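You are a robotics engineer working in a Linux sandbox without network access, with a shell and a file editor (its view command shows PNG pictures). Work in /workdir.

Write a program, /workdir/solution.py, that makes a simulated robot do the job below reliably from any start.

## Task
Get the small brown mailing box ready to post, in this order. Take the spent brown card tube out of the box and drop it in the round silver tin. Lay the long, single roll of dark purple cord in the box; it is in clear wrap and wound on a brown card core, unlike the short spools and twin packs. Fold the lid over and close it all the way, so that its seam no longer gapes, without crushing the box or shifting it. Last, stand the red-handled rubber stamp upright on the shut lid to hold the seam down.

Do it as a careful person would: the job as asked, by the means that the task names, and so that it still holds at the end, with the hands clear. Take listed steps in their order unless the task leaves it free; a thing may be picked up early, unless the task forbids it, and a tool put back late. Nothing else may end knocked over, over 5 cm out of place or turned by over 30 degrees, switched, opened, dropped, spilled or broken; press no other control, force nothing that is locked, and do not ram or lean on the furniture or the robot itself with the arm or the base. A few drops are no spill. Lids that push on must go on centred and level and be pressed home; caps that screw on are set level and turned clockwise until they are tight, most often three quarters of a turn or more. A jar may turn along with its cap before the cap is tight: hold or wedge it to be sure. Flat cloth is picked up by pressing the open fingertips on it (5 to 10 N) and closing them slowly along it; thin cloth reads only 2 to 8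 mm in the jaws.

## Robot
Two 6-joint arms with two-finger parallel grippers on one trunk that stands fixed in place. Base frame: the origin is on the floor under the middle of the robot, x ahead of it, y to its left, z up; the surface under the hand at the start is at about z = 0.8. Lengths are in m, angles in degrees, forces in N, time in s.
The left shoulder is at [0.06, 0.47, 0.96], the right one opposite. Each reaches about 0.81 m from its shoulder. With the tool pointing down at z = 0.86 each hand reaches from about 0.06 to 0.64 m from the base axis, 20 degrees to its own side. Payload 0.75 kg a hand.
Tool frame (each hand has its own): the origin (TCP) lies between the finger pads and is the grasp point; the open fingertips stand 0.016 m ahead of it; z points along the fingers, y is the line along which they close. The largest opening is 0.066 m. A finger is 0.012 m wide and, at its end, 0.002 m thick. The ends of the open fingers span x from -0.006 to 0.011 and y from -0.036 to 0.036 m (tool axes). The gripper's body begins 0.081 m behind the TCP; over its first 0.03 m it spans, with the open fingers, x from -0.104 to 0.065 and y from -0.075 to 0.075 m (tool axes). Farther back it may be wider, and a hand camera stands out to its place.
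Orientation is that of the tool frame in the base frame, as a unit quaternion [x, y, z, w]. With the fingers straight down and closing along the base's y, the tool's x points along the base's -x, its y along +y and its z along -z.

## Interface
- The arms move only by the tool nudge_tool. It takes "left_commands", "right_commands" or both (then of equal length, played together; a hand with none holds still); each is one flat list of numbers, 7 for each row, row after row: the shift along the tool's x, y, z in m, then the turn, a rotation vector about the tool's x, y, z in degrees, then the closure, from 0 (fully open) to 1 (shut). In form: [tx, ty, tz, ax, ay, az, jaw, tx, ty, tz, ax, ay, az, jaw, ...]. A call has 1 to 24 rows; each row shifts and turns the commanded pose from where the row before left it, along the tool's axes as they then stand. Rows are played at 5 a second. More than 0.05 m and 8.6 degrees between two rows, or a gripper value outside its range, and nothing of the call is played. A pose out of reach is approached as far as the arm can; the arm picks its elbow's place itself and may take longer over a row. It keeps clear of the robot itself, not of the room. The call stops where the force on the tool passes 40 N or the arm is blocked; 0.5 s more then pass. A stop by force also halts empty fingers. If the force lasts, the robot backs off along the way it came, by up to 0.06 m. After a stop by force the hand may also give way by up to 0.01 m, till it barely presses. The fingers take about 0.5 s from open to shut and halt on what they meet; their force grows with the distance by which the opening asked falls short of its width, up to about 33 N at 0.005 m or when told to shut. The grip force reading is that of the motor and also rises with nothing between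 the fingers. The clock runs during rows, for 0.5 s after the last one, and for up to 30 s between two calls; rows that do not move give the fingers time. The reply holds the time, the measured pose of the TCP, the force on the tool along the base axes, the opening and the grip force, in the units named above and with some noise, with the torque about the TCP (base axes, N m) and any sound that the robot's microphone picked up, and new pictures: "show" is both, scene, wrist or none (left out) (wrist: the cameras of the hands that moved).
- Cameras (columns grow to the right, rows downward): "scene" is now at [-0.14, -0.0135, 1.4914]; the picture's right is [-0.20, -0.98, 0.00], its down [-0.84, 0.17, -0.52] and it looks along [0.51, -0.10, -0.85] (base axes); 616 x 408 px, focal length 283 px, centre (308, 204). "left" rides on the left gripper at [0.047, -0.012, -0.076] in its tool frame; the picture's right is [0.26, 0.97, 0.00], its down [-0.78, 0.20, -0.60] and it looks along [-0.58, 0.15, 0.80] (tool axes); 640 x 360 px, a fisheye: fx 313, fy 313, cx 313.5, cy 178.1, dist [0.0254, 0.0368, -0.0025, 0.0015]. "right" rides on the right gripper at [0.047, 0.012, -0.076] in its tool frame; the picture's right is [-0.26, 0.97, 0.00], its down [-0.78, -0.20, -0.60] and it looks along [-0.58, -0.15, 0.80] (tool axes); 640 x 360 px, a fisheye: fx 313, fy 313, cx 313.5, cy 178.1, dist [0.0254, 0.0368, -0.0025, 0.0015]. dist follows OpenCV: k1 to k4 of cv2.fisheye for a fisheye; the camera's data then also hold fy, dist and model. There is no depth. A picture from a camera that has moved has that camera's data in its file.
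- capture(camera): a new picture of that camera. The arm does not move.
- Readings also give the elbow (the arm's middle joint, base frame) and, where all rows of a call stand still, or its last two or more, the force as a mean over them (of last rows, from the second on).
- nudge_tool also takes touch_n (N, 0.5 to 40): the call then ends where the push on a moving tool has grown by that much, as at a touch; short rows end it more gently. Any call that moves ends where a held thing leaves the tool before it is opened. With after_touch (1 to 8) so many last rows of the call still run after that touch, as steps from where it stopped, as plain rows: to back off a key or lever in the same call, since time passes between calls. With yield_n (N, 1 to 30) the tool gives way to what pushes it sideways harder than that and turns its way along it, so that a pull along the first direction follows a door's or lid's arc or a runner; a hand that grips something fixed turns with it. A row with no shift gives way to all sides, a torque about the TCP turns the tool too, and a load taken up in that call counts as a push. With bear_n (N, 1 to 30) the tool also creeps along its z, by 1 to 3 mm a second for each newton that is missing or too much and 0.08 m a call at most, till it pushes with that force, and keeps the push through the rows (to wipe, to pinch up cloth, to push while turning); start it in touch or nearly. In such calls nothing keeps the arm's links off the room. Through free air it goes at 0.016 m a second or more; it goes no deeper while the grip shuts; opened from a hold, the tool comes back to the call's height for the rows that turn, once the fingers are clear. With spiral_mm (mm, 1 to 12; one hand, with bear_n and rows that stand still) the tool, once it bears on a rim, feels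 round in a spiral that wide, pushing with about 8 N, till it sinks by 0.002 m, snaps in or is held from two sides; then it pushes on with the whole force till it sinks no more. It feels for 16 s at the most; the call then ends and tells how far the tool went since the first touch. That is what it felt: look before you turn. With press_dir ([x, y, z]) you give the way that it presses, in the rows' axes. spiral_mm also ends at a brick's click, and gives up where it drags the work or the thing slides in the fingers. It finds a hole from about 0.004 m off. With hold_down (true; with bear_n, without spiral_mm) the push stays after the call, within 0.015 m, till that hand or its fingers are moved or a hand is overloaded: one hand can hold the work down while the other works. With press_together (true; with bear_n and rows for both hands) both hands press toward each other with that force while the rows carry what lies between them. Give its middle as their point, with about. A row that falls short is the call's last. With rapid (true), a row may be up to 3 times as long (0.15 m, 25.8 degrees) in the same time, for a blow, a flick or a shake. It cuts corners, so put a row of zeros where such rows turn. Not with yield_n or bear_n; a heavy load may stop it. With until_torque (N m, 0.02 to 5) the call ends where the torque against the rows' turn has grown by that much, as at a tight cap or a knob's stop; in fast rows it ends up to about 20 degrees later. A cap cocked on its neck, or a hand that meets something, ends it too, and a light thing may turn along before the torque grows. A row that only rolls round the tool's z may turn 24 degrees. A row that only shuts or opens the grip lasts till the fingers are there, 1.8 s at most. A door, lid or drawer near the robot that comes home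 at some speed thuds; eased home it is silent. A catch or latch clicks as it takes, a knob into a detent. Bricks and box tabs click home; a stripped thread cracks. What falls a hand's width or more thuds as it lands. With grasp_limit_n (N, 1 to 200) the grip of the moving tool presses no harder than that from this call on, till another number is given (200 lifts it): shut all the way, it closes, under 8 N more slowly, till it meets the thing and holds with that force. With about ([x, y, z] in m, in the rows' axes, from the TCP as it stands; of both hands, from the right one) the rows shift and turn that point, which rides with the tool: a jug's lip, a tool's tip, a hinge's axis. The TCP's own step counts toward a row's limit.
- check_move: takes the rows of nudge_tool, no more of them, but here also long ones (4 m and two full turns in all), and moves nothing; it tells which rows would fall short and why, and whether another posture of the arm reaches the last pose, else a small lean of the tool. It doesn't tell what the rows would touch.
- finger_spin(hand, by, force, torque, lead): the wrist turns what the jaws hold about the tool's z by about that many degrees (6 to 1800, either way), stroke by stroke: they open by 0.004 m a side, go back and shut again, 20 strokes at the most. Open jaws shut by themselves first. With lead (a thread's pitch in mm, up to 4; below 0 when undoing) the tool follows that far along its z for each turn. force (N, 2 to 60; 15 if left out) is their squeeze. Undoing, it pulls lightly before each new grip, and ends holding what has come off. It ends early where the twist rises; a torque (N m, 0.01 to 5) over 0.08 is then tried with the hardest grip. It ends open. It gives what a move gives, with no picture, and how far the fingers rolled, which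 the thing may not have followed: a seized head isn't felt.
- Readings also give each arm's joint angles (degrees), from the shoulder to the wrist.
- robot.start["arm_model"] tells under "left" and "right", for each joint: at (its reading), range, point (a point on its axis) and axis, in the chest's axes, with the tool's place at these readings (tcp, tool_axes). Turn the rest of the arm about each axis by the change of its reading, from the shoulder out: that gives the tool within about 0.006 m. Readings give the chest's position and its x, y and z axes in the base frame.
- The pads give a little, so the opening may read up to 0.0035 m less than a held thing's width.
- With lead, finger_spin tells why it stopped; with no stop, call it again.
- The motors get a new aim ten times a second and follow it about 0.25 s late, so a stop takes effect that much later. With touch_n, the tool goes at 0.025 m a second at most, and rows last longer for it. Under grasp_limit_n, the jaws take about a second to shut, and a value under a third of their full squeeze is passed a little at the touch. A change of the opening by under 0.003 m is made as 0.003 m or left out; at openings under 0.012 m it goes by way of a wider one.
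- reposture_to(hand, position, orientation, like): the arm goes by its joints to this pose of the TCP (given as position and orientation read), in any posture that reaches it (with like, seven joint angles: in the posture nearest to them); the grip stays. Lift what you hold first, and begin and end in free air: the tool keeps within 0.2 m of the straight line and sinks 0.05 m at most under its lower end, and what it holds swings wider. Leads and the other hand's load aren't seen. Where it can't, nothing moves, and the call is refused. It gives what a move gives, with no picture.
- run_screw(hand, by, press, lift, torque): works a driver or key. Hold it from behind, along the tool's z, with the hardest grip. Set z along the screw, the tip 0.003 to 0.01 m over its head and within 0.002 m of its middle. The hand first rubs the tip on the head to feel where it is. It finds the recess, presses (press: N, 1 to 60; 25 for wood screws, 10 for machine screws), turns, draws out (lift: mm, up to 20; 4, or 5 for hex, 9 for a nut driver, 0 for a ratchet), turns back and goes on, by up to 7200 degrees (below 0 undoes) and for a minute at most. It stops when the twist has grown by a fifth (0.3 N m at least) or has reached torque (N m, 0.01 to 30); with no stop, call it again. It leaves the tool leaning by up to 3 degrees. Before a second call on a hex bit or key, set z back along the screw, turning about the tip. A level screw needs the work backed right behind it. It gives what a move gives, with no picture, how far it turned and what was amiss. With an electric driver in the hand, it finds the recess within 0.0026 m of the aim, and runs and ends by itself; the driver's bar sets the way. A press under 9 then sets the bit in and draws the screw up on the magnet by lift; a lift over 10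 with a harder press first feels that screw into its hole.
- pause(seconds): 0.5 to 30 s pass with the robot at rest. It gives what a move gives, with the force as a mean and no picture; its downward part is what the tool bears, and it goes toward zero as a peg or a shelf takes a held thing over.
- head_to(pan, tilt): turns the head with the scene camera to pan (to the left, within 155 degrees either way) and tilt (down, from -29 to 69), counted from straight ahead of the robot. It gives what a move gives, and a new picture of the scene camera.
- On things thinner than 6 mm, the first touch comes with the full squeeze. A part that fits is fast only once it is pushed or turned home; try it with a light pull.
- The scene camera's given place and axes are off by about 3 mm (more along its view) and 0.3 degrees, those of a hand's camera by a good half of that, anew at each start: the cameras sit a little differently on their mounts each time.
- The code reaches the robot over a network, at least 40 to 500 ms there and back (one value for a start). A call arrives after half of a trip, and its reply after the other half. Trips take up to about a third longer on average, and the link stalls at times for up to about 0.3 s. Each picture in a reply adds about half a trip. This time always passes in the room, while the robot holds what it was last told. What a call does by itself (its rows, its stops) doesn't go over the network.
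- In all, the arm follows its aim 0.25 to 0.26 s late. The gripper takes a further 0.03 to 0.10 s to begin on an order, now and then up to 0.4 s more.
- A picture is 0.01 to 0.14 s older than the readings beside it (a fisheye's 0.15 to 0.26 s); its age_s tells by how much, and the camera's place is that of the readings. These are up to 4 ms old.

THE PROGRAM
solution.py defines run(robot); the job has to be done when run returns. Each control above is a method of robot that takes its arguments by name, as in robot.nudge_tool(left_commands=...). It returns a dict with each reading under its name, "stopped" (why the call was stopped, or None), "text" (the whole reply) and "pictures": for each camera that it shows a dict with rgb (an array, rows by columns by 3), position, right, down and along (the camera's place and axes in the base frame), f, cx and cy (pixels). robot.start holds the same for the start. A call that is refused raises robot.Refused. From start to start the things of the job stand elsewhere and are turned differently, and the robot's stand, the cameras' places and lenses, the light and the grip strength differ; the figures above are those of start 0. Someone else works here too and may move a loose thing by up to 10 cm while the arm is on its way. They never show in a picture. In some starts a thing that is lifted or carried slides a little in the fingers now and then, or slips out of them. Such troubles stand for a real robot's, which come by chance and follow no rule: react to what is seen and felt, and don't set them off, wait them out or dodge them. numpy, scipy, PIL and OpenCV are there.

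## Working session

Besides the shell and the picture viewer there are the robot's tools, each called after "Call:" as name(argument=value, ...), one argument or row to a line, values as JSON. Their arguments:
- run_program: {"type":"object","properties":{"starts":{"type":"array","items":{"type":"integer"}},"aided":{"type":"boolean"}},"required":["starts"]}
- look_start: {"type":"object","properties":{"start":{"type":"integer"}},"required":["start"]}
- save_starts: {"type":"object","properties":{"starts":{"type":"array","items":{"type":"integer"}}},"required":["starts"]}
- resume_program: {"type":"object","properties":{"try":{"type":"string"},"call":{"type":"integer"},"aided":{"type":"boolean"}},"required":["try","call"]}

Start 0 reads:
clock: 0.0
left_position: [0.2761, 0.0887, 1.0637]
left_orientation: [0.0, 1.0, 0.006, -0.003]
left_force: [0.0, 0.1, 0.2]
left_torque: [0.05, 0.02, 0.03]
left_width: 0.066
left_finger_force: 0.2
left_joint angles: [60.5, 16.6, 0.0, 67.1, 0.0, 97.2, 60.4]
left_elbow: [0.13, 0.3458, 1.23]
right_position: [0.3124, -0.1669, 1.0645]
right_orientation: [0.0, 1.0, -0.004, -0.004]
right_force: [0.1, -0.2, -0.4]
right_torque: [0.05, -0.05, 0.01]
right_width: 0.066
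right_finger_force: 0.0
right_joint angles: [50.2, 7.3, 0.0, 79.9, 0.1, 93.5, 50.1]
right_elbow: [0.1218, -0.3951, 1.25]
chest position: [0.0001, 0.0003, 0.9599]
chest axes: [[1.0, 0.0, 0.0], [0.0, 1.0, 0.0], [0.0, 0.0, 1.0]]
head pan, tilt: [-11.4, 58.4]
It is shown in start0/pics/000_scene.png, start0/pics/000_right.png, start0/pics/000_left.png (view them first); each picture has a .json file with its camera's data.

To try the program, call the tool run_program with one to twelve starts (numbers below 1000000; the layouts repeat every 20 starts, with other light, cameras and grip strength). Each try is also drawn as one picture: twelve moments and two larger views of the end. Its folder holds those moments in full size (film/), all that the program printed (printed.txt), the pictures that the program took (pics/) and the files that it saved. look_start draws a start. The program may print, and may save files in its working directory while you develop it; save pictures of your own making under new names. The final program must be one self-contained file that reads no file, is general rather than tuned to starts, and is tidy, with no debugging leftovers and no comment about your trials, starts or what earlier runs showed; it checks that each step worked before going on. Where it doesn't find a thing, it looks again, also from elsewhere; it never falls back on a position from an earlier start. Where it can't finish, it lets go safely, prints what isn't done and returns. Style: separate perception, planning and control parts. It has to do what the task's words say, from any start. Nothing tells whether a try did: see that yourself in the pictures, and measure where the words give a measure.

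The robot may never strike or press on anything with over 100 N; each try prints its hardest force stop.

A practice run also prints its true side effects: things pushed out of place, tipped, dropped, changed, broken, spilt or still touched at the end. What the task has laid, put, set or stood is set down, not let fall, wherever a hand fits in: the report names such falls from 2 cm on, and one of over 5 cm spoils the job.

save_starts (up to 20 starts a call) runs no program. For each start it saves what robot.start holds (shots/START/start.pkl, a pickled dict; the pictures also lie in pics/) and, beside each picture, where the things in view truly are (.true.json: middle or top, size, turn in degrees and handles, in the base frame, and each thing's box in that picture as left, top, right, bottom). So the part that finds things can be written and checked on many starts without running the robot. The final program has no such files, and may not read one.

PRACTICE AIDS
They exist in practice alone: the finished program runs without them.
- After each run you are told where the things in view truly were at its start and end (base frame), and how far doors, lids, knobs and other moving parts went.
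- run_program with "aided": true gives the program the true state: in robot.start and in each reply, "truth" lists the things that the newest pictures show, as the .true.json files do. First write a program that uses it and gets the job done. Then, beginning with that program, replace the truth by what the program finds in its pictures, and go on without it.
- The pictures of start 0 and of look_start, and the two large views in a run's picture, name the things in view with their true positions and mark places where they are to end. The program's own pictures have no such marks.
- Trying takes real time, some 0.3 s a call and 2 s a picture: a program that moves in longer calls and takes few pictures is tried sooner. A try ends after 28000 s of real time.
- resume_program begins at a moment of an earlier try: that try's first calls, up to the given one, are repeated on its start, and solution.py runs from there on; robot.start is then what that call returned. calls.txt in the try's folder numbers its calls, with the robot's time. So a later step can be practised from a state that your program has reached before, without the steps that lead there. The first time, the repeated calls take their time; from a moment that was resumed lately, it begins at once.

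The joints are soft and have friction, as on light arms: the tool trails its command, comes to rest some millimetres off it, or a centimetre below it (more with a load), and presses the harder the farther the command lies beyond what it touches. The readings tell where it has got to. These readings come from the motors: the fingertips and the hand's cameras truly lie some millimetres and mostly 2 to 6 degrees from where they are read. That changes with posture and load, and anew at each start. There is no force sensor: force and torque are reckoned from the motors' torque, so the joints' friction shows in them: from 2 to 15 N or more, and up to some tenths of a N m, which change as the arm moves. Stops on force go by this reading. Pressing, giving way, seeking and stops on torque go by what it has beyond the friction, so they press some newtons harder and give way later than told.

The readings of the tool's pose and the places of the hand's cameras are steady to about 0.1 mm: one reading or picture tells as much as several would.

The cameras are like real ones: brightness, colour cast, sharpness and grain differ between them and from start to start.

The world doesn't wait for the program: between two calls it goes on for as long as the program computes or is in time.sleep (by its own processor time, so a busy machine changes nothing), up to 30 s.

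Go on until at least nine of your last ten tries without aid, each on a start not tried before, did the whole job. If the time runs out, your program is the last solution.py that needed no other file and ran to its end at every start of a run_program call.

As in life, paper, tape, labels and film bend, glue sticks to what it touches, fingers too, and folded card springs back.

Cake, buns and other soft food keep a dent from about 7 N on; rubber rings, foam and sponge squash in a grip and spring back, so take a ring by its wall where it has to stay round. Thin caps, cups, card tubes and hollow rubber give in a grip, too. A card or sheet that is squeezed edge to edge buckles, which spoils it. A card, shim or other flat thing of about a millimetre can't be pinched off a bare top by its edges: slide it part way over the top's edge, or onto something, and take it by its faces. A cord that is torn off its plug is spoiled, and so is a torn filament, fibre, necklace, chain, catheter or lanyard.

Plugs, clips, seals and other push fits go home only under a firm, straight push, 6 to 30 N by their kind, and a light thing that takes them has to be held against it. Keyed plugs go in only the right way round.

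```bash
cd /workdir; ls -laR . | head -50; cat start0/pics/*.json; nproc; free -g; python3 -V; pip list 2>/dev/null
```

```text
.:
total 16
drwxr-xr-x  4 agent agent 4096 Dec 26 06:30 .
drwxr-xr-x 22 root  root  4096 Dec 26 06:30 ..
drwxr-xr-x  2 agent agent 4096 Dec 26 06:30 pics
drwxr-xr-x  3 agent agent 4096 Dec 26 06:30 start0

./pics:
total 8
drwxr-xr-x 2 agent agent 4096 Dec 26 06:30 .
drwxr-xr-x 4 agent agent 4096 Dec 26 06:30 ..

./start0:
total 12
drwxr-xr-x 3 agent agent 4096 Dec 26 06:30 .
drwxr-xr-x 4 agent agent 4096 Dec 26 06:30 ..
drwxr-xr-x 2 agent agent 4096 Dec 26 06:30 pics

./start0/pics:
total 1108
drwxr-xr-x 2 agent agent   4096 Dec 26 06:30 .
drwxr-xr-x 3 agent agent   4096 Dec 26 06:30 ..
-rw-r--r-- 1 agent agent    271 Jan  1  1970 000_left.json
-rw-r--r-- 1 agent agent 349401 Jan  1  1970 000_left.png
-rw-r--r-- 1 agent agent    275 Jan  1  1970 000_right.json
-rw-r--r-- 1 agent agent 346062 Jan  1  1970 000_right.png
-rw-r--r-- 1 agent agent    197 Jan  1  1970 000_scene.json
-rw-r--r-- 1 agent agent 410778 Jan  1  1970 000_scene.png
{"position": [0.2297, 0.076, 1.1388], "right": [-0.2559, 0.9666, 0.012], "down": [0.7797, 0.199, 0.5936], "along": [0.5714, 0.1613, -0.8047], "f": 313.0, "cx": 313.5, "cy": 178.1, "fy": 313.0, "dist": [0.0254, 0.0368, -0.0025, 0.0015], "model": "fisheye", "age_s": 0.189}{"position": [0.2662, -0.1536, 1.1405], "right": [0.2541, 0.9671, -0.0119], "down": [0.7807, -0.1978, 0.5927], "along": [0.5708, -0.16, -0.8053], "f": 313.0, "cx": 313.5, "cy": 178.1, "fy": 313.0, "dist": [0.0254, 0.0368, -0.0025, 0.0015], "model": "fisheye", "age_s": 0.255}{"position": [-0.14, -0.0135, 1.4914], "right": [-0.1974, -0.9803, 0.0], "down": [-0.8352, 0.1682, -0.5235], "along": [0.5132, -0.1034, -0.852], "f": 283.2, "cx": 308.0, "cy": 204.0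, "age_s": 0.02}2
               total        used        free      shared  buff/cache   available
Mem:               3           0           3           0           0           3
Swap:              0           0           0
Python 3.13.15
```

View /workdir/start0/pics/000_scene.png

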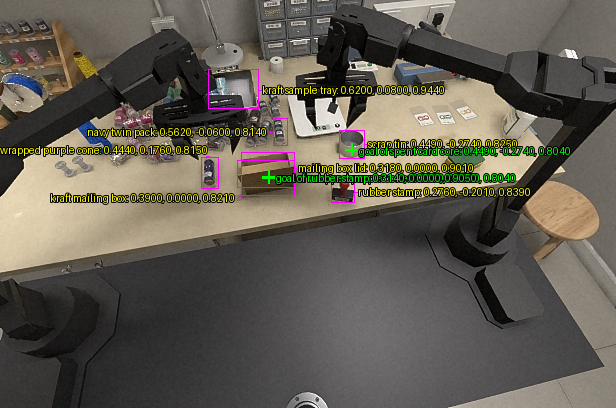

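View /workdir/start0/pics/000_right.png

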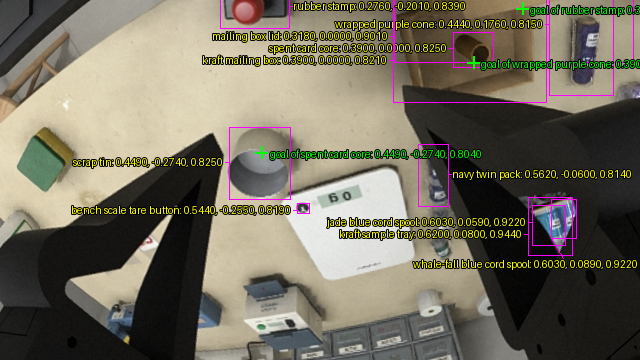

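View /workdir/start0/pics/000_left.png

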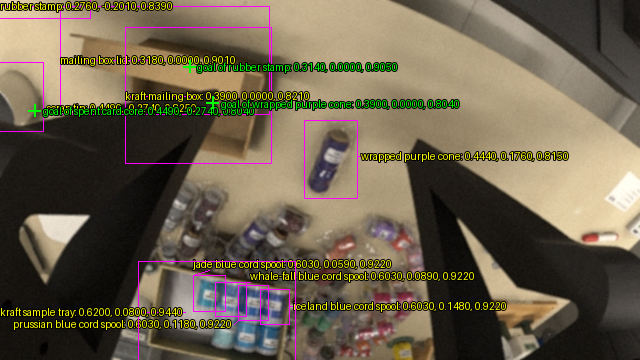

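Call:
save_starts(
  starts=[0,1,2,3,4,5,6,7,8,9,10,11,12,13,14,15,16,17,18,19],
)

```text
shots/0: start.pkl, pics/000_scene.true.json, pics/000_right.true.json, pics/000_left.true.json
shots/1: start.pkl, pics/000_scene.true.json, pics/000_right.true.json, pics/000_left.true.json
shots/2: start.pkl, pics/000_scene.true.json, pics/000_right.true.json, pics/000_left.true.json
shots/3: start.pkl, pics/000_scene.true.json, pics/000_right.true.json, pics/000_left.true.json
shots/4: start.pkl, pics/000_scene.true.json, pics/000_right.true.json, pics/000_left.true.json
shots/5: start.pkl, pics/000_scene.true.json, pics/000_right.true.json, pics/000_left.true.json
shots/6: start.pkl, pics/000_scene.true.json, pics/000_right.true.json, pics/000_left.true.json
shots/7: start.pkl, pics/000_scene.true.json, pics/000_right.true.json, pics/000_left.true.json
shots/8: start.pkl, pics/000_scene.true.json, pics/000_right.true.json, pics/000_left.true.json
shots/9: start.pkl, pics/000_scene.true.json, pics/000_right.true.json, pics/000_left.true.json
shots/10: start.pkl, pics/000_scene.true.json, pics/000_right.true.json, pics/000_left.true.json
shots/11: start.pkl, pics/000_scene.true.json, pics/000_right.true.json, pics/000_left.true.json
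shots/12: start.pkl, pics/000_scene.true.json, pics/000_right.true.json, pics/000_left.true.json
shots/13: start.pkl, pics/000_scene.true.json, pics/000_right.true.json, pics/000_left.true.json
shots/14: start.pkl, pics/000_scene.true.json, pics/000_right.true.json, pics/000_left.true.json
shots/15: start.pkl, pics/000_scene.true.json, pics/000_right.true.json, pics/000_left.true.json
shots/16: start.pkl, pics/000_scene.true.json, pics/000_right.true.json, pics/000_left.true.json
shots/17: start.pkl, pics/000_scene.true.json, pics/000_right.true.json, pics/000_left.true.json
shots/18: start.pkl, pics/000_scene.true.json, pics/000_right.true.json, pics/000_left.true.json
shots/19: start.pkl, pics/000_scene.true.json, pics/000_right.true.json, pics/000_left.true.json
```

Call:
look_start(
  start=1,
)

```text
clock: 0.0
left_position: [0.2749, 0.0937, 1.0644]
left_orientation: [0.001, 1.0, 0.005, -0.003]
left_force: [-0.2, -0.1, -0.7]
left_torque: [-0.03, -0.03, -0.02]
left_width: 0.066
left_finger_force: 0.1
left_joint angles: [60.3, 15.4, 0.0, 68.7, 0.0, 96.6, 60.1]
left_elbow: [0.128, 0.351, 1.233]
right_position: [0.3503, -0.2282, 1.0655]
right_orientation: [0.0, 1.0, -0.003, -0.004]
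right_force: [0.6, 1.6, 0.4]
right_torque: [0.02, 0.0, 0.01]
right_width: 0.066
right_finger_force: 0.0
right_joint angles: [39.8, 4.0, 0.0, 84.1, 0.0, 92.6, 39.7]
right_elbow: [0.1221, -0.419, 1.2551]
chest position: [0.0, -0.0002, 0.9602]
chest axes: [[1.0, -0.0002, 0.0], [0.0002, 1.0, 0.0], [0.0, 0.0, 1.0]]
head pan, tilt: [8.2, 63.4]
pictures: runs/002_start1/pics/000_scene.png, runs/002_start1/pics/000_right.png, runs/002_start1/pics/000_left.png
```

```bash
cd /workdir; ls shots/0 shots/0/pics; cat shots/0/pics/000_scene.true.json; echo; cat shots/0/pics/000_right.true.json; echo; cat shots/0/pics/000_left.true.json; python3 -c "
import pickle
d=pickle.load(open('shots/0/start.pkl','rb'))
for k,v in d.items():
    if k=='pictures':
        for c,p in v.items(): print(c,{a:(b if a!='rgb' else b.shape) for a,b in p.items()})
    else: print(k,':',v)
import numpy,scipy,cv2,PIL
print(numpy.__version__,scipy.__version__,cv2.__version__,PIL.__version__)
"; python3 -c "import matplotlib; print(matplotlib.__version__)"; python3 -c "import sklearn"; python3 -c "import torch"; python3 -c "import mujoco"; which gcc g++ cc
```

```text
shots/0:
pics
start.pkl

shots/0/pics:
000_left.json
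000_left.png
000_left.true.json
000_right.json
000_right.png
000_right.true.json
000_scene.json
000_scene.png
000_scene.true.json
{"time_s": 0.0, "things": [{"name": "spent card core", "centre": [0.39, 0.0, 0.825], "size": [0.023, 0.023, 0.042], "yaw": -90.0, "tilt": 0, "foot_top_z": [0.804, 0.846]}, {"name": "scrap tin", "top": [0.449, -0.274, 0.804], "size": [0.049, 0.049], "yaw": -103.0}, {"name": "wrapped purple cone", "centre": [0.444, 0.176, 0.815], "size": [0.046, 0.033, 0.108], "yaw": -90.0, "tilt": 91, "foot_top_z": [0.798, 0.833], "box": [201, 157, 218, 188]}, {"name": "mailing box", "top": [0.39, 0.0, 0.804], "size": [0.134, 0.098], "yaw": 90.0}, {"name": "mailing box lid", "centre": [0.318, 0.0, 0.901], "handles": [[0.31, 0.0, 0.946]], "moves": "turns", "axis": [0.0, -1.0, 0.0], "pivot": [0.338, 0.0, 0.843], "now": 110.0, "shut_open": [0.0, 115.0], "box": [237, 160, 294, 187]}, {"name": "rubber stamp", "centre": [0.276, -0.201, 0.839], "size": [0.062, 0.03, 0.078], "yaw": -111.0, "tilt": 0, "foot_top_z": [0.8, 0.878], "handles": [[0.276, -0.201, 0.86]], "box": [331, 179, 354, 202]}, {"name": "mailing box top", "top": [0.314, 0.0, 0.905], "size": [0.12, 0.07], "yaw": 90.0}, {"name": "kraft mailing box", "centre": [0.39, 0.0, 0.821], "size": [0.14, 0.104, 0.042], "yaw": 90.0, "tilt": 0, "foot_top_z": [0.8, 0.842], "box": [241, 152, 294, 195]}, {"name": "scrap tin", "centre": [0.449, -0.274, 0.825], "size": [0.072, 0.072, 0.05], "yaw": -103.0, "tilt": 0, "foot_top_z": [0.8, 0.85], "box": [339, 130, 364, 158]}, {"name": "bench scale tare button", "centre": [0.544, -0.255, 0.819], "handles": [[0.544, -0.255, 0.821]], "moves": "slides", "axis": [0.0, 0.0, -1.0], "now": -0.0, "shut_open": [0.0, 0.002]}, {"name": "whale-fall blue cord spool", "centre": [0.603, 0.089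, 0.922], "size": [0.029, 0.029, 0.044], "yaw": -90.0, "tilt": 40, "foot_top_z": [0.895, 0.948]}, {"name": "prussian blue cord spool", "centre": [0.603, 0.118, 0.922], "size": [0.029, 0.029, 0.044], "yaw": -90.0, "tilt": 40, "foot_top_z": [0.895, 0.948]}, {"name": "jade blue cord spool", "centre": [0.603, 0.059, 0.922], "size": [0.029, 0.029, 0.044], "yaw": -90.0, "tilt": 40, "foot_top_z": [0.895, 0.948]}, {"name": "iceland blue cord spool", "centre": [0.603, 0.148, 0.922], "size": [0.029, 0.029, 0.044], "yaw": -90.0, "tilt": 40, "foot_top_z": [0.895, 0.948]}, {"name": "navy twin pack", "centre": [0.562, -0.06, 0.814], "size": [0.029, 0.029, 0.089], "yaw": -93.0, "tilt": 90, "foot_top_z": [0.8, 0.829], "box": [273, 118, 287, 145]}, {"name": "kraft sample tray", "centre": [0.62, 0.08, 0.944], "size": [0.173, 0.105, 0.038], "yaw": -90.0, "tilt": 50, "foot_top_z": [0.892, 0.997], "box": [208, 69, 258, 108]}]}
{"time_s": 0.0, "things": [{"name": "spent card core", "centre": [0.39, 0.0, 0.825], "size": [0.023, 0.023, 0.042], "yaw": -90.0, "tilt": 0, "foot_top_z": [0.804, 0.846], "box": [453, 32, 493, 67]}, {"name": "scrap tin", "top": [0.449, -0.274, 0.804], "size": [0.049, 0.049], "yaw": -103.0}, {"name": "wrapped purple cone", "centre": [0.444, 0.176, 0.815], "size": [0.046, 0.033, 0.108], "yaw": -90.0, "tilt": 91, "foot_top_z": [0.798, 0.833], "box": [549, -4, 613, 95]}, {"name": "mailing box", "top": [0.39, 0.0, 0.804], "size": [0.134, 0.098], "yaw": 90.0}, {"name": "mailing box lid", "centre": [0.318, 0.0, 0.901], "handles": [[0.31, 0.0, 0.946]], "moves": "turns", "axis": [0.0, -1.0, 0.0], "pivot": [0.338, 0.0, 0.843], "now": 110.0, "shut_open": [0.0, 115.0], "box": [394, -90, 633, 62]}, {"name": "rubber stamp", "centre": [0.276, -0.201, 0.839], "size": [0.062, 0.03, 0.078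], "yaw": -111.0, "tilt": 0, "foot_top_z": [0.8, 0.878], "handles": [[0.276, -0.201, 0.86]], "box": [220, -15, 289, 28]}, {"name": "mailing box top", "top": [0.314, 0.0, 0.905], "size": [0.12, 0.07], "yaw": 90.0}, {"name": "kraft mailing box", "centre": [0.39, 0.0, 0.821], "size": [0.14, 0.104, 0.042], "yaw": 90.0, "tilt": 0, "foot_top_z": [0.8, 0.842], "box": [393, -16, 546, 102]}, {"name": "scrap tin", "centre": [0.449, -0.274, 0.825], "size": [0.072, 0.072, 0.05], "yaw": -103.0, "tilt": 0, "foot_top_z": [0.8, 0.85], "box": [229, 127, 290, 199]}, {"name": "bench scale tare button", "centre": [0.544, -0.255, 0.819], "handles": [[0.544, -0.255, 0.821]], "moves": "slides", "axis": [0.0, 0.0, -1.0], "now": -0.0, "shut_open": [0.0, 0.002], "box": [297, 203, 309, 213]}, {"name": "whale-fall blue cord spool", "centre": [0.603, 0.089, 0.922], "size": [0.029, 0.029, 0.044], "yaw": -90.0, "tilt": 40, "foot_top_z": [0.895, 0.948], "box": [551, 199, 576, 238]}, {"name": "prussian blue cord spool", "centre": [0.603, 0.118, 0.922], "size": [0.029, 0.029, 0.044], "yaw": -90.0, "tilt": 40, "foot_top_z": [0.895, 0.948]}, {"name": "jade blue cord spool", "centre": [0.603, 0.059, 0.922], "size": [0.029, 0.029, 0.044], "yaw": -90.0, "tilt": 40, "foot_top_z": [0.895, 0.948], "box": [532, 205, 565, 245]}, {"name": "iceland blue cord spool", "centre": [0.603, 0.148, 0.922], "size": [0.029, 0.029, 0.044], "yaw": -90.0, "tilt": 40, "foot_top_z": [0.895, 0.948]}, {"name": "navy twin pack", "centre": [0.562, -0.06, 0.814], "size": [0.029, 0.029, 0.089], "yaw": -93.0, "tilt": 90, "foot_top_z": [0.8, 0.829], "box": [418, 144, 448, 206]}, {"name": "kraft sample tray", "centre": [0.62, 0.08, 0.944], "size": [0.173, 0.105, 0.038], "yaw": -90.0, "tilt": 50, "foot_top_z": [0.892, 0.997], "box": [528, 197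, 572, 255]}]}
{"time_s": 0.0, "things": [{"name": "spent card core", "centre": [0.39, 0.0, 0.825], "size": [0.023, 0.023, 0.042], "yaw": -90.0, "tilt": 0, "foot_top_z": [0.804, 0.846]}, {"name": "scrap tin", "top": [0.449, -0.274, 0.804], "size": [0.049, 0.049], "yaw": -103.0}, {"name": "wrapped purple cone", "centre": [0.444, 0.176, 0.815], "size": [0.046, 0.033, 0.108], "yaw": -90.0, "tilt": 91, "foot_top_z": [0.798, 0.833], "box": [304, 120, 357, 198]}, {"name": "mailing box", "top": [0.39, 0.0, 0.804], "size": [0.134, 0.098], "yaw": 90.0}, {"name": "mailing box lid", "centre": [0.318, 0.0, 0.901], "handles": [[0.31, 0.0, 0.946]], "moves": "turns", "axis": [0.0, -1.0, 0.0], "pivot": [0.338, 0.0, 0.843], "now": 110.0, "shut_open": [0.0, 115.0], "box": [60, 6, 269, 114]}, {"name": "rubber stamp", "centre": [0.276, -0.201, 0.839], "size": [0.062, 0.03, 0.078], "yaw": -111.0, "tilt": 0, "foot_top_z": [0.8, 0.878], "handles": [[0.276, -0.201, 0.86]], "box": [-19, -78, 90, 18]}, {"name": "mailing box top", "top": [0.314, 0.0, 0.905], "size": [0.12, 0.07], "yaw": 90.0}, {"name": "kraft mailing box", "centre": [0.39, 0.0, 0.821], "size": [0.14, 0.104, 0.042], "yaw": 90.0, "tilt": 0, "foot_top_z": [0.8, 0.842], "box": [125, 27, 271, 163]}, {"name": "scrap tin", "centre": [0.449, -0.274, 0.825], "size": [0.072, 0.072, 0.05], "yaw": -103.0, "tilt": 0, "foot_top_z": [0.8, 0.85], "box": [-29, 62, 43, 131]}, {"name": "bench scale tare button", "centre": [0.544, -0.255, 0.819], "handles": [[0.544, -0.255, 0.821]], "moves": "slides", "axis": [0.0, 0.0, -1.0], "now": -0.0, "shut_open": [0.0, 0.002]}, {"name": "whale-fall blue cord spool", "centre": [0.603, 0.089, 0.922], "size": [0.029, 0.029, 0.044], "yaw": -90.0, "tilt": 40, "foot_top_z": [0.895, 0.948], "box": [215, 282, 246, 316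]}, {"name": "prussian blue cord spool", "centre": [0.603, 0.118, 0.922], "size": [0.029, 0.029, 0.044], "yaw": -90.0, "tilt": 40, "foot_top_z": [0.895, 0.948], "box": [238, 285, 268, 320]}, {"name": "jade blue cord spool", "centre": [0.603, 0.059, 0.922], "size": [0.029, 0.029, 0.044], "yaw": -90.0, "tilt": 40, "foot_top_z": [0.895, 0.948], "box": [193, 275, 225, 311]}, {"name": "iceland blue cord spool", "centre": [0.603, 0.148, 0.922], "size": [0.029, 0.029, 0.044], "yaw": -90.0, "tilt": 40, "foot_top_z": [0.895, 0.948], "box": [260, 289, 289, 324]}, {"name": "navy twin pack", "centre": [0.562, -0.06, 0.814], "size": [0.029, 0.029, 0.089], "yaw": -93.0, "tilt": 90, "foot_top_z": [0.8, 0.829]}, {"name": "kraft sample tray", "centre": [0.62, 0.08, 0.944], "size": [0.173, 0.105, 0.038], "yaw": -90.0, "tilt": 50, "foot_top_z": [0.892, 0.997], "box": [138, 261, 295, 367]}]}stopped : None
text : clock: 0.0
left_position: [0.2761, 0.0887, 1.0637]
left_orientation: [0.0, 1.0, 0.006, -0.003]
left_force: [0.0, 0.1, 0.2]
left_torque: [0.05, 0.02, 0.03]
left_width: 0.066
left_finger_force: 0.2
left_joint angles: [60.5, 16.6, 0.0, 67.1, 0.0, 97.2, 60.4]
left_elbow: [0.13, 0.3458, 1.23]
right_position: [0.3124, -0.1669, 1.0645]
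right_orientation: [0.0, 1.0, -0.004, -0.004]
right_force: [0.1, -0.2, -0.4]
right_torque: [0.05, -0.05, 0.01]
right_width: 0.066
right_finger_force: 0.0
right_joint angles: [50.2, 7.3, 0.0, 79.9, 0.1, 93.5, 50.1]
right_elbow: [0.1218, -0.3951, 1.25]
chest position: [0.0001, 0.0003, 0.9599]
chest axes: [[1.0, 0.0, 0.0], [0.0, 1.0, 0.0], [0.0, 0.0, 1.0]]
head pan, tilt: [-11.4, 58.4]
clock : 0.0
left_position : [0.2761, 0.0887, 1.0637]
left_orientation : [0.0, 1.0, 0.006, -0.003]
left_force : [0.0, 0.1, 0.2]
left_torque : [0.05, 0.02, 0.03]
left_width : 0.066
left_finger_force : 0.2
left_joint angles : [60.5, 16.6, 0.0, 67.1, 0.0, 97.2, 60.4]
left_elbow : [0.13, 0.3458, 1.23]
right_position : [0.3124, -0.1669, 1.0645]
right_orientation : [0.0, 1.0, -0.004, -0.004]
right_force : [0.1, -0.2, -0.4]
right_torque : [0.05, -0.05, 0.01]
right_width : 0.066
right_finger_force : 0.0
right_joint angles : [50.2, 7.3, 0.0, 79.9, 0.1, 93.5, 50.1]
right_elbow : [0.1218, -0.3951, 1.25]
chest position : [0.0001, 0.0003, 0.9599]
chest axes : [[1.0, 0.0, 0.0], [0.0, 1.0, 0.0], [0.0, 0.0, 1.0]]
head pan, tilt : [-11.4, 58.4]
scene {'position': array([-0.14  , -0.0135,  1.4914]), 'right': array([-0.1974, -0.9803,  0.    ]), 'down': array([-0.8352,  0.1682, -0.5235]), 'along': array([ 0.5132, -0.1034, -0.852 ]), 'f': 283.2, 'cx': 308.0, 'cy': 204.0, 'age_s': 0.02, 'rgb': (408, 616, 3)}
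right {'position': array([ 0.2662, -0.1536,  1.1405]), 'right': array([ 0.2541,  0.9671, -0.0119]), 'down': array([ 0.7807, -0.1978,  0.5927]), 'along': array([ 0.5708, -0.16  , -0.8053]), 'f': 313.0, 'cx': 313.5, 'cy': 178.1, 'fy': 313.0, 'dist': array([ 0.0254,  0.0368, -0.0025,  0.0015]), 'model': 'fisheye', 'age_s': 0.255, 'rgb': (360, 640, 3)}
left {'position': array([0.2297, 0.076 , 1.1388]), 'right': array([-0.2559,  0.9666,  0.012 ]), 'down': array([0.7797, 0.199 , 0.5936]), 'along': array([ 0.5714,  0.1613, -0.8047]), 'f': 313.0, 'cx': 313.5, 'cy': 178.1, 'fy': 313.0, 'dist': array([ 0.0254,  0.0368, -0.0025,  0.0015]), 'model': 'fisheye', 'age_s': 0.189, 'rgb': (360, 640, 3)}
arm_model : {'left': {'at': [60.45, 16.63, 0.0, 67.06, 0.04, 97.15, 60.36], 'range': [[-175.0, 175.0], [-104.0, 70.0], [0.0, 0.0], [2.0, 178.0], [-175.0, 175.0], [-105.0, 126.0], [-175.0, 175.0]], 'point': [[0.06, 0.47, -0.0481], [0.06, 0.47, 0.0], [0.06, 0.47, 0.0], [0.1305, 0.3457, 0.2704], [0.2285, 0.1727, 0.2924], [0.2776, 0.0863, 0.3034], [0.2767, 0.0876, 0.1986]], 'axis': [[0.0, 0.0, -1.0], [0.8699, 0.4932, 0.0], [0.0, 0.0, 0.0], [0.8699, 0.4932, 0.0], [-0.4902, 0.8647, -0.1099], [0.87, 0.4931, -0.0008], [0.0079, -0.0124, 0.9999]], 'slides': [False, False, False, False, False, False, False], 'tcp': [0.276, 0.0887, 0.1036], 'tool_axes': [[-1.0, 0.0008, 0.0071], [0.0008, 0.9999, 0.0124], [-0.0071, 0.0124, -0.9999]]}, 'right': {'at': [50.16, 7.33, 0.0, 79.91, 0.1, 93.49, 50.07], 'range': [[-175.0, 175.0], [-104.0, 70.0], [0.0, 0.0], [2.0, 178.0], [-175.0, 175.0], [-105.0, 126.0], [-175.0, 175.0]], 'point': [[0.06, -0.47, -0.048], [0.06, -0.47, 0.0], [0.06, -0.47, 0.0], [0.1223, -0.3953, 0.29], [0.2503, -0.2419, 0.2996], [0.3143, -0.1652, 0.3044], [0.3133, -0.1661, 0.1997]], 'axis': [[0.0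, 0.0, 1.0], [-0.7678, 0.6407, 0.0], [0.0, 0.0, 0.0], [-0.7678, 0.6407, 0.0], [0.6399, 0.7669, 0.0483], [-0.7679, 0.6406, 0.0017], [-0.0094, -0.0086, -0.9999]], 'slides': [False, False, False, False, False, False, False], 'tcp': [0.3125, -0.1669, 0.1047], 'tool_axes': [[-1.0, -0.0008, 0.0086], [-0.0009, 1.0, -0.0086], [-0.0086, -0.0086, -0.9999]]}}
2.3.5 1.16.1 4.12.0 12.3.0Traceback (most recent call last):
  File "<string>", line 1, in <module>
    import matplotlib; print(matplotlib.__version__)
    ^^^^^^^^^^^^^^^^^
ModuleNotFoundError: No module named 'matplotlib'
Traceback (most recent call last):
  File "<string>", line 1, in <module>
    import sklearn
ModuleNotFoundError: No module named 'sklearn'
Traceback (most recent call last):
  File "<string>", line 1, in <module>
    import torch
ModuleNotFoundError: No module named 'torch'
which: no gcc in (/usr/local/sbin:/usr/local/bin:/usr/sbin:/usr/bin:/sbin:/bin)
which: no g++ in (/usr/local/sbin:/usr/local/bin:/usr/sbin:/usr/bin:/sbin:/bin)
which: no cc in (/usr/local/sbin:/usr/local/bin:/usr/sbin:/usr/bin:/sbin:/bin)
```

View /workdir/runs/002_start1/pics/000_scene.png

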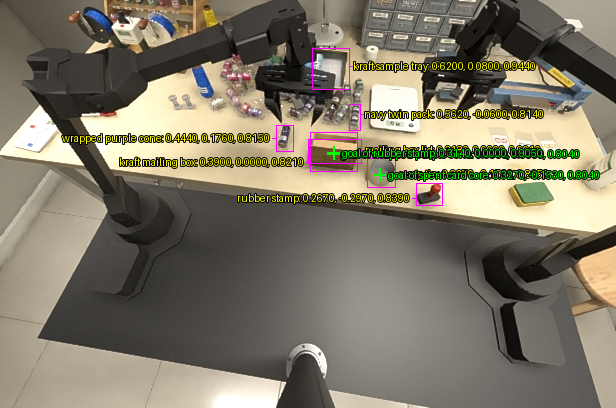

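```bash
cd /workdir; mkdir -p dev; cat > dev/tab.py <<'E'
import json,pickle
for s in range(20):
    T={}
    for c in ('scene','left','right'):
        for t in json.load(open(f'shots/{s}/pics/000_{c}.true.json'))['things']:
            T[(t['name'],'top' in t)]=t
    d=pickle.load(open(f'shots/{s}/start.pkl','rb'))
    print(s,'head',d['head pan, tilt'],'L',d['left_position'],'R',d['right_position'],'cam',d['pictures']['scene']['position'],d['pictures']['scene']['f'],d['pictures']['left']['f'], d['chest position'])
    for n in ['spent card core','wrapped purple cone','kraft mailing box','scrap tin','rubber stamp','navy twin pack']:
        t=T.get((n,False))
        if t: print('    ',n,t['centre'],t['size'],t['yaw'],t['tilt'],t['foot_top_z'])
    t=T[('mailing box lid',False)]; print('     lid',t['centre'],t['handles'],t['axis'],t['pivot'],t['now'])
    if s==0: n0=set(T)
    elif set(T)!=n0: print('    diff',set(T)^n0)
E
python3 dev/tab.py
```

```text
0 head [-11.4, 58.4] L [0.2761, 0.0887, 1.0637] R [0.3124, -0.1669, 1.0645] cam [-0.14   -0.0135  1.4914] 283.2 313.0 [0.0001, 0.0003, 0.9599]
     spent card core [0.39, 0.0, 0.825] [0.023, 0.023, 0.042] -90.0 0 [0.804, 0.846]
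     wrapped purple cone [0.444, 0.176, 0.815] [0.046, 0.033, 0.108] -90.0 91 [0.798, 0.833]
     kraft mailing box [0.39, 0.0, 0.821] [0.14, 0.104, 0.042] 90.0 0 [0.8, 0.842]
     scrap tin [0.449, -0.274, 0.825] [0.072, 0.072, 0.05] -103.0 0 [0.8, 0.85]
     rubber stamp [0.276, -0.201, 0.839] [0.062, 0.03, 0.078] -111.0 0 [0.8, 0.878]
     navy twin pack [0.562, -0.06, 0.814] [0.029, 0.029, 0.089] -93.0 90 [0.8, 0.829]
     lid [0.318, 0.0, 0.901] [[0.31, 0.0, 0.946]] [0.0, -1.0, 0.0] [0.338, 0.0, 0.843] 110.0
1 head [8.2, 63.4] L [0.2749, 0.0937, 1.0644] R [0.3503, -0.2282, 1.0655] cam [-0.145   0.0089  1.4857] 255.0 313.0 [0.0, -0.0002, 0.9602]
     spent card core [0.39, 0.0, 0.825] [0.023, 0.023, 0.042] -90.0 0 [0.804, 0.846]
     wrapped purple cone [0.444, 0.176, 0.815] [0.046, 0.033, 0.108] -90.0 91 [0.798, 0.833]
     kraft mailing box [0.39, 0.0, 0.821] [0.14, 0.104, 0.042] 90.0 0 [0.8, 0.842]
     scrap tin [0.327, -0.153, 0.825] [0.072, 0.072, 0.05] 58.0 0 [0.8, 0.85]
     rubber stamp [0.267, -0.297, 0.839] [0.062, 0.03, 0.078] 113.0 0 [0.8, 0.878]
     navy twin pack [0.562, -0.06, 0.814] [0.029, 0.029, 0.089] -93.0 90 [0.8, 0.829]
     lid [0.318, 0.0, 0.901] [[0.31, 0.0, 0.946]] [0.0, -1.0, 0.0] [0.338, 0.0, 0.843] 110.0
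2 head [-0.5, 57.8] L [0.2794, 0.0786, 1.0631] R [0.265, -0.1182, 1.0995] cam [-1.3780e-01 -6.0000e-04  1.4923e+00] 239.5 313.0 [0.0002, -0.0001, 0.9599]
     spent card core [0.39, 0.0, 0.825] [0.023, 0.023, 0.042] -90.0 0 [0.804, 0.846]
     wrapped purple cone [0.444, 0.176, 0.815] [0.046, 0.033, 0.108] -90.0 91 [0.798, 0.833]
     kraft mailing box [0.39, 0.0, 0.821] [0.14, 0.104, 0.042] 90.0 0 [0.8, 0.842]
     scrap tin [0.303, -0.207, 0.825] [0.072, 0.072, 0.05] -32.0 0 [0.8, 0.85]
     rubber stamp [0.41, -0.277, 0.839] [0.062, 0.03, 0.078] -136.0 0 [0.8, 0.878]
     lid [0.318, 0.0, 0.901] [[0.31, 0.0, 0.946]] [0.0, -1.0, 0.0] [0.338, 0.0, 0.843] 110.0
    diff {('bench scale tare button', False), ('navy twin pack', False), ('moonlight blue cord spool', False), ('wave blue cord spool', False)}
3 head [-18.4, 50.7] L [0.2826, 0.0685, 1.0643] R [0.31, -0.1709, 1.0652] cam [-0.1346 -0.0242  1.5012] 255.5 313.0 [0.0, 0.0, 0.96]
     spent card core [0.39, 0.0, 0.825] [0.023, 0.023, 0.042] -90.0 0 [0.804, 0.846]
     wrapped purple cone [0.444, 0.176, 0.815] [0.046, 0.033, 0.108] -90.0 91 [0.798, 0.833]
     kraft mailing box [0.39, 0.0, 0.821] [0.14, 0.104, 0.042] 90.0 0 [0.8, 0.842]
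     scrap tin [0.453, -0.295, 0.825] [0.072, 0.072, 0.05] -91.0 0 [0.8, 0.85]
     rubber stamp [0.333, -0.304, 0.839] [0.062, 0.03, 0.078] 86.0 0 [0.8, 0.878]
     lid [0.318, 0.0, 0.901] [[0.31, 0.0, 0.946]] [0.0, -1.0, 0.0] [0.338, 0.0, 0.843] 110.0
    diff {('navy twin pack', False), ('moonlight blue cord spool', False)}
4 head [4.7, 53.3] L [0.278, 0.0841, 1.0639] R [0.3016, -0.1864, 1.1172] cam [-0.1334  0.006   1.4978] 278.0 313.0 [0.0001, -0.0, 0.9601]
     spent card core [0.39, 0.0, 0.825] [0.023, 0.023, 0.042] -90.0 0 [0.804, 0.846]
     wrapped purple cone [0.444, 0.176, 0.815] [0.046, 0.033, 0.108] -90.0 91 [0.798, 0.833]
     kraft mailing box [0.39, 0.0, 0.821] [0.14, 0.104, 0.042] 90.0 0 [0.8, 0.842]
     scrap tin [0.445, -0.243, 0.825] [0.072, 0.072, 0.05] 166.0 0 [0.8, 0.85]
     rubber stamp [0.368, -0.342, 0.839] [0.062, 0.03, 0.078] -89.0 0 [0.8, 0.878]
     lid [0.318, 0.0, 0.901] [[0.31, 0.0, 0.946]] [0.0, -1.0, 0.0] [0.338, 0.0, 0.843] 110.0
    diff {('bench scale tare button', False), ('navy twin pack', False), ('moonlight blue cord spool', False), ('wave blue cord spool', False)}
5 head [7.0, 50.2] L [0.299, 0.19, 1.1343] R [0.2798, -0.0761, 1.0641] cam [-0.1307  0.0094  1.5019] 232.7 313.0 [0.0, -0.0, 0.96]
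     spent card core [0.39, 0.1, 0.825] [0.023, 0.023, 0.042] -90.0 0 [0.804, 0.846]
     wrapped purple cone [0.444, 0.276, 0.815] [0.046, 0.033, 0.108] -90.0 91 [0.798, 0.833]
     kraft mailing box [0.39, 0.1, 0.821] [0.14, 0.104, 0.042] 90.0 0 [0.8, 0.842]
     scrap tin [0.412, -0.088, 0.825] [0.072, 0.072, 0.05] -139.0 0 [0.8, 0.85]
     rubber stamp [0.3, -0.183, 0.839] [0.062, 0.03, 0.078] 72.0 0 [0.8, 0.878]
     lid [0.318, 0.1, 0.901] [[0.31, 0.1, 0.946]] [0.0, -1.0, 0.0] [0.338, 0.1, 0.843] 110.0
    diff {('navy twin pack', False), ('kraft sample tray', False), ('moonlight blue cord spool', False), ('wave blue cord spool', False)}
6 head [-9.1, 53.0] L [0.2786, 0.081, 1.0638] R [0.3239, -0.1432, 1.0643] cam [-0.1338 -0.0118  1.4982] 284.0 313.0 [0.0, 0.0001, 0.96]
     spent card core [0.39, 0.0, 0.825] [0.023, 0.023, 0.042] -90.0 0 [0.804, 0.846]
     wrapped purple cone [0.444, 0.176, 0.815] [0.046, 0.033, 0.108] -90.0 91 [0.798, 0.833]
     kraft mailing box [0.39, 0.0, 0.821] [0.14, 0.104, 0.042] 90.0 0 [0.8, 0.842]
     scrap tin [0.44, -0.137, 0.825] [0.072, 0.072, 0.05] 20.0 0 [0.8, 0.85]
     rubber stamp [0.296, -0.259, 0.839] [0.062, 0.03, 0.078] -105.0 0 [0.8, 0.878]
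     navy twin pack [0.562, -0.06, 0.814] [0.029, 0.029, 0.089] -93.0 90 [0.8, 0.829]
     lid [0.318, 0.0, 0.901] [[0.31, 0.0, 0.946]] [0.0, -1.0, 0.0] [0.338, 0.0, 0.843] 110.0
7 head [2.8, 46.7] L [0.2793, 0.0789, 1.0632] R [0.3131, -0.1657, 1.0646] cam [-0.1272  0.0039  1.5066] 268.6 313.0 [0.0, -0.0001, 0.96]
     spent card core [0.39, 0.0, 0.825] [0.023, 0.023, 0.042] -90.0 0 [0.804, 0.846]
     wrapped purple cone [0.444, 0.176, 0.815] [0.046, 0.033, 0.108] -90.0 91 [0.798, 0.833]
     kraft mailing box [0.39, 0.0, 0.821] [0.14, 0.104, 0.042] 90.0 0 [0.8, 0.842]
     scrap tin [0.407, -0.234, 0.825] [0.072, 0.072, 0.05] 25.0 0 [0.8, 0.85]
     rubber stamp [0.313, -0.305, 0.839] [0.062, 0.03, 0.078] 134.0 0 [0.8, 0.878]
     lid [0.318, 0.0, 0.901] [[0.31, 0.0, 0.946]] [0.0, -1.0, 0.0] [0.338, 0.0, 0.843] 110.0
    diff {('navy twin pack', False), ('moonlight blue cord spool', False)}
8 head [-14.3, 45.1] L [0.3085, 0.1755, 1.1022] R [0.2783, -0.0799, 1.0634] cam [-0.1283 -0.0201  1.5089] 254.9 313.0 [-0.0, 0.0, 0.9599]
     spent card core [0.39, 0.1, 0.825] [0.023, 0.023, 0.042] -90.0 0 [0.804, 0.846]
     wrapped purple cone [0.444, 0.276, 0.815] [0.046, 0.033, 0.108] -90.0 91 [0.798, 0.833]
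     kraft mailing box [0.39, 0.1, 0.821] [0.14, 0.104, 0.042] 90.0 0 [0.8, 0.842]
     scrap tin [0.444, -0.169, 0.825] [0.072, 0.072, 0.05] 177.0 0 [0.8, 0.85]
     rubber stamp [0.266, -0.222, 0.839] [0.062, 0.03, 0.078] 49.0 0 [0.8, 0.878]
     lid [0.318, 0.1, 0.901] [[0.31, 0.1, 0.946]] [0.0, -1.0, 0.0] [0.338, 0.1, 0.843] 110.0
    diff {('bench scale tare button', False), ('navy twin pack', False), ('moonlight blue cord spool', False), ('wave blue cord spool', False)}
9 head [21.0, 58.4] L [0.281, 0.2152, 1.1517] R [0.2841, -0.0558, 1.0641] cam [-0.1431  0.0246  1.4915] 275.6 313.0 [0.0, 0.0001, 0.96]
     spent card core [0.39, 0.1, 0.825] [0.023, 0.023, 0.042] -90.0 0 [0.804, 0.846]
     wrapped purple cone [0.444, 0.276, 0.815] [0.046, 0.033, 0.108] -90.0 91 [0.798, 0.833]
     kraft mailing box [0.39, 0.1, 0.821] [0.14, 0.104, 0.042] 90.0 0 [0.8, 0.842]
     scrap tin [0.448, -0.101, 0.825] [0.072, 0.072, 0.05] 16.0 0 [0.8, 0.85]
     rubber stamp [0.288, -0.133, 0.839] [0.062, 0.03, 0.078] 130.0 0 [0.8, 0.878]
     navy twin pack [0.562, 0.04, 0.814] [0.029, 0.029, 0.089] -93.0 90 [0.8, 0.829]
     lid [0.318, 0.1, 0.901] [[0.31, 0.1, 0.946]] [0.0, -1.0, 0.0] [0.338, 0.1, 0.843] 110.0
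    diff {('kraft sample tray', False), ('slate twin pack', False)}
10 head [14.2, 48.4] L [0.3831, 0.2793, 1.065] R [0.2845, -0.0558, 1.0636] cam [-0.1309  0.0192  1.5044] 290.3 313.0 [0.0001, -0.0001, 0.9599]
     spent card core [0.39, 0.1, 0.825] [0.023, 0.023, 0.042] -90.0 0 [0.804, 0.846]
     wrapped purple cone [0.444, 0.276, 0.815] [0.046, 0.033, 0.108] -90.0 91 [0.798, 0.833]
     rubber stamp [0.381, -0.069, 0.839] [0.062, 0.03, 0.078] 18.0 0 [0.8, 0.878]
     lid [0.318, 0.1, 0.901] [[0.31, 0.1, 0.946]] [0.0, -1.0, 0.0] [0.338, 0.1, 0.843] 110.0
    diff {('sea blue cord spool', False), ('bench scale tare button', False), ('navy twin pack', False), ('moonlight blue cord spool', False), ('scrap tin', False), ('kraft mailing box', False), ('wave blue cord spool', False), ('wrapped dusky rose spool', False)}
11 head [-14.1, 55.6] L [0.2758, 0.0894, 1.0642] R [0.2637, -0.1202, 1.0925] cam [-0.1376 -0.0175  1.4949] 292.0 313.0 [-0.0002, -0.0001, 0.96]
     spent card core [0.39, 0.0, 0.825] [0.023, 0.023, 0.042] -90.0 0 [0.804, 0.846]
     wrapped purple cone [0.444, 0.176, 0.815] [0.046, 0.033, 0.108] -90.0 91 [0.798, 0.833]
     kraft mailing box [0.39, 0.0, 0.821] [0.14, 0.104, 0.042] 90.0 0 [0.8, 0.842]
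     scrap tin [0.374, -0.141, 0.825] [0.072, 0.072, 0.05] 151.0 0 [0.8, 0.85]
     rubber stamp [0.259, -0.251, 0.839] [0.062, 0.03, 0.078] -40.0 0 [0.8, 0.878]
     lid [0.318, 0.0, 0.901] [[0.31, 0.0, 0.946]] [0.0, -1.0, 0.0] [0.338, 0.0, 0.843] 110.0
    diff {('bench scale tare button', False), ('navy twin pack', False), ('moonlight blue cord spool', False), ('wave blue cord spool', False), ('mailing box', True), ('wrapped dusky rose spool', False)}
12 head [3.0, 57.8] L [0.2721, 0.1012, 1.1004] R [0.3572, -0.2184, 1.0658] cam [-0.1381  0.0036  1.4921] 294.1 313.0 [-0.0, 0.0001, 0.9601]
     spent card core [0.39, 0.0, 0.825] [0.023, 0.023, 0.042] -90.0 0 [0.804, 0.846]
     wrapped purple cone [0.444, 0.176, 0.815] [0.046, 0.033, 0.108] -90.0 91 [0.798, 0.833]
     kraft mailing box [0.39, 0.0, 0.821] [0.14, 0.104, 0.042] 90.0 0 [0.8, 0.842]
     scrap tin [0.463, -0.249, 0.825] [0.072, 0.072, 0.05] 11.0 0 [0.8, 0.85]
     rubber stamp [0.344, -0.172, 0.839] [0.062, 0.03, 0.078] 25.0 0 [0.8, 0.878]
     navy twin pack [0.562, -0.06, 0.814] [0.029, 0.029, 0.089] -93.0 90 [0.8, 0.829]
     lid [0.318, 0.0, 0.901] [[0.31, 0.0, 0.946]] [0.0, -1.0, 0.0] [0.338, 0.0, 0.843] 110.0
    diff {('kraft sample tray', False), ('bench scale', False)}
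13 head [-6.0, 54.7] L [0.2829, 0.0625, 1.0635] R [0.3489, -0.2306, 1.0649] cam [-0.135  -0.0076  1.4959] 279.7 313.0 [-0.0001, -0.0001, 0.96]
     spent card core [0.39, 0.0, 0.825] [0.023, 0.023, 0.042] -90.0 0 [0.804, 0.846]
     wrapped purple cone [0.444, 0.176, 0.815] [0.046, 0.033, 0.108] -90.0 91 [0.798, 0.833]
     kraft mailing box [0.39, 0.0, 0.821] [0.14, 0.104, 0.042] 90.0 0 [0.8, 0.842]
     scrap tin [0.463, -0.257, 0.825] [0.072, 0.072, 0.05] 7.0 0 [0.8, 0.85]
     rubber stamp [0.343, -0.354, 0.839] [0.062, 0.03, 0.078] -114.0 0 [0.8, 0.878]
     lid [0.318, 0.0, 0.901] [[0.31, 0.0, 0.946]] [0.0, -1.0, 0.0] [0.338, 0.0, 0.843] 110.0
    diff {('navy twin pack', False), ('moonlight blue cord spool', False)}
14 head [-11.7, 58.2] L [0.2694, 0.1077, 1.0644] R [0.3089, -0.1739, 1.1008] cam [-0.1398 -0.0139  1.4917] 277.6 313.0 [0.0, -0.0001, 0.9598]
     spent card core [0.39, 0.0, 0.825] [0.023, 0.023, 0.042] -90.0 0 [0.804, 0.846]
     wrapped purple cone [0.444, 0.176, 0.815] [0.046, 0.033, 0.108] -90.0 91 [0.798, 0.833]
     kraft mailing box [0.39, 0.0, 0.821] [0.14, 0.104, 0.042] 90.0 0 [0.8, 0.842]
     scrap tin [0.395, -0.237, 0.825] [0.072, 0.072, 0.05] 3.0 0 [0.8, 0.85]
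     rubber stamp [0.451, -0.36, 0.839] [0.062, 0.03, 0.078] 31.0 0 [0.8, 0.878]
     lid [0.318, 0.0, 0.901] [[0.31, 0.0, 0.946]] [0.0, -1.0, 0.0] [0.338, 0.0, 0.843] 110.0
    diff {('navy twin pack', False), ('wrapped dusky rose spool', False)}
15 head [10.8, 49.1] L [0.3112, 0.1703, 1.0646] R [0.2794, -0.0762, 1.0644] cam [-0.1305  0.0146  1.5033] 255.7 313.0 [-0.0002, 0.0, 0.9598]
     spent card core [0.39, 0.05, 0.825] [0.023, 0.023, 0.042] -90.0 0 [0.804, 0.846]
     wrapped purple cone [0.444, 0.226, 0.815] [0.046, 0.033, 0.108] -90.0 91 [0.798, 0.833]
     kraft mailing box [0.39, 0.05, 0.821] [0.14, 0.104, 0.042] 90.0 0 [0.8, 0.842]
     scrap tin [0.296, -0.128, 0.825] [0.072, 0.072, 0.05] -77.0 0 [0.8, 0.85]
     rubber stamp [0.394, -0.27, 0.839] [0.062, 0.03, 0.078] 16.0 0 [0.8, 0.878]
     lid [0.318, 0.05, 0.901] [[0.31, 0.05, 0.946]] [0.0, -1.0, 0.0] [0.338, 0.05, 0.843] 110.0
    diff {('sea blue cord spool', False), ('bench scale tare button', False), ('navy twin pack', False), ('kraft sample tray', False), ('moonlight blue cord spool', False), ('wave blue cord spool', False)}
16 head [-20.0, 44.8] L [0.2666, 0.1149, 1.0853] R [0.3567, -0.2191, 1.0649] cam [-0.1304 -0.0279  1.5094] 277.0 313.0 [0.0, 0.0001, 0.9601]
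     spent card core [0.39, 0.0, 0.825] [0.023, 0.023, 0.042] -90.0 0 [0.804, 0.846]
     wrapped purple cone [0.444, 0.176, 0.815] [0.046, 0.033, 0.108] -90.0 91 [0.798, 0.833]
     kraft mailing box [0.39, 0.0, 0.821] [0.14, 0.104, 0.042] 90.0 0 [0.8, 0.842]
     scrap tin [0.408, -0.288, 0.825] [0.072, 0.072, 0.05] 116.0 0 [0.8, 0.85]
     rubber stamp [0.329, -0.186, 0.839] [0.062, 0.03, 0.078] -121.0 0 [0.8, 0.878]
     navy twin pack [0.562, -0.06, 0.814] [0.029, 0.029, 0.089] -93.0 90 [0.8, 0.829]
     lid [0.318, 0.0, 0.901] [[0.31, 0.0, 0.946]] [0.0, -1.0, 0.0] [0.338, 0.0, 0.843] 110.0
    diff {('kraft sample tray', False), ('bench scale', False)}
17 head [6.8, 55.4] L [0.3569, 0.2185, 1.0651] R [0.2671, -0.1132, 1.0893] cam [-0.1359  0.0084  1.495 ] 268.2 313.0 [0.0001, -0.0001, 0.9599]
     spent card core [0.39, 0.05, 0.825] [0.023, 0.023, 0.042] -90.0 0 [0.804, 0.846]
     wrapped purple cone [0.444, 0.226, 0.815] [0.046, 0.033, 0.108] -90.0 91 [0.798, 0.833]
     kraft mailing box [0.39, 0.05, 0.821] [0.14, 0.104, 0.042] 90.0 0 [0.8, 0.842]
     rubber stamp [0.346, -0.078, 0.839] [0.062, 0.03, 0.078] 81.0 0 [0.8, 0.878]
     lid [0.318, 0.05, 0.901] [[0.31, 0.05, 0.946]] [0.0, -1.0, 0.0] [0.338, 0.05, 0.843] 110.0
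    diff {('sea blue cord spool', False), ('bench scale tare button', False), ('navy twin pack', False), ('moonlight blue cord spool', False), ('scrap tin', False), ('wave blue cord spool', False)}
18 head [-13.2, 52.2] L [0.3796, 0.2368, 1.0647] R [0.2734, -0.097, 1.0899] cam [-0.134  -0.017   1.4992] 303.8 313.0 [-0.0, -0.0001, 0.9599]
     spent card core [0.39, 0.05, 0.825] [0.023, 0.023, 0.042] -90.0 0 [0.804, 0.846]
     wrapped purple cone [0.444, 0.226, 0.815] [0.046, 0.033, 0.108] -90.0 91 [0.798, 0.833]
     rubber stamp [0.38, -0.212, 0.839] [0.062, 0.03, 0.078] 82.0 0 [0.8, 0.878]
     lid [0.318, 0.05, 0.901] [[0.31, 0.05, 0.946]] [0.0, -1.0, 0.0] [0.338, 0.05, 0.843] 110.0
    diff {('sea blue cord spool', False), ('bench scale tare button', False), ('navy twin pack', False), ('moonlight blue cord spool', False), ('scrap tin', False), ('kraft mailing box', False), ('wave blue cord spool', False), ('wrapped dusky rose spool', False)}
19 head [-11.7, 58.2] L [0.3168, 0.1586, 1.0645] R [0.2676, -0.1119, 1.0649] cam [-0.1397 -0.0139  1.4917] 271.2 313.0 [0.0, 0.0001, 0.96]
     spent card core [0.39, 0.05, 0.825] [0.023, 0.023, 0.042] -90.0 0 [0.804, 0.846]
     wrapped purple cone [0.444, 0.226, 0.815] [0.046, 0.033, 0.108] -90.0 91 [0.798, 0.833]
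     kraft mailing box [0.39, 0.05, 0.821] [0.14, 0.104, 0.042] 90.0 0 [0.8, 0.842]
     scrap tin [0.319, -0.092, 0.825] [0.072, 0.072, 0.05] 7.0 0 [0.8, 0.85]
     rubber stamp [0.344, -0.358, 0.839] [0.062, 0.03, 0.078] 59.0 0 [0.8, 0.878]
     lid [0.318, 0.05, 0.901] [[0.31, 0.05, 0.946]] [0.0, -1.0, 0.0] [0.338, 0.05, 0.843] 110.0
    diff {('sea blue cord spool', False), ('bench scale tare button', False), ('navy twin pack', False), ('kraft sample tray', False), ('moonlight blue cord spool', False), ('wave blue cord spool', False)}
```

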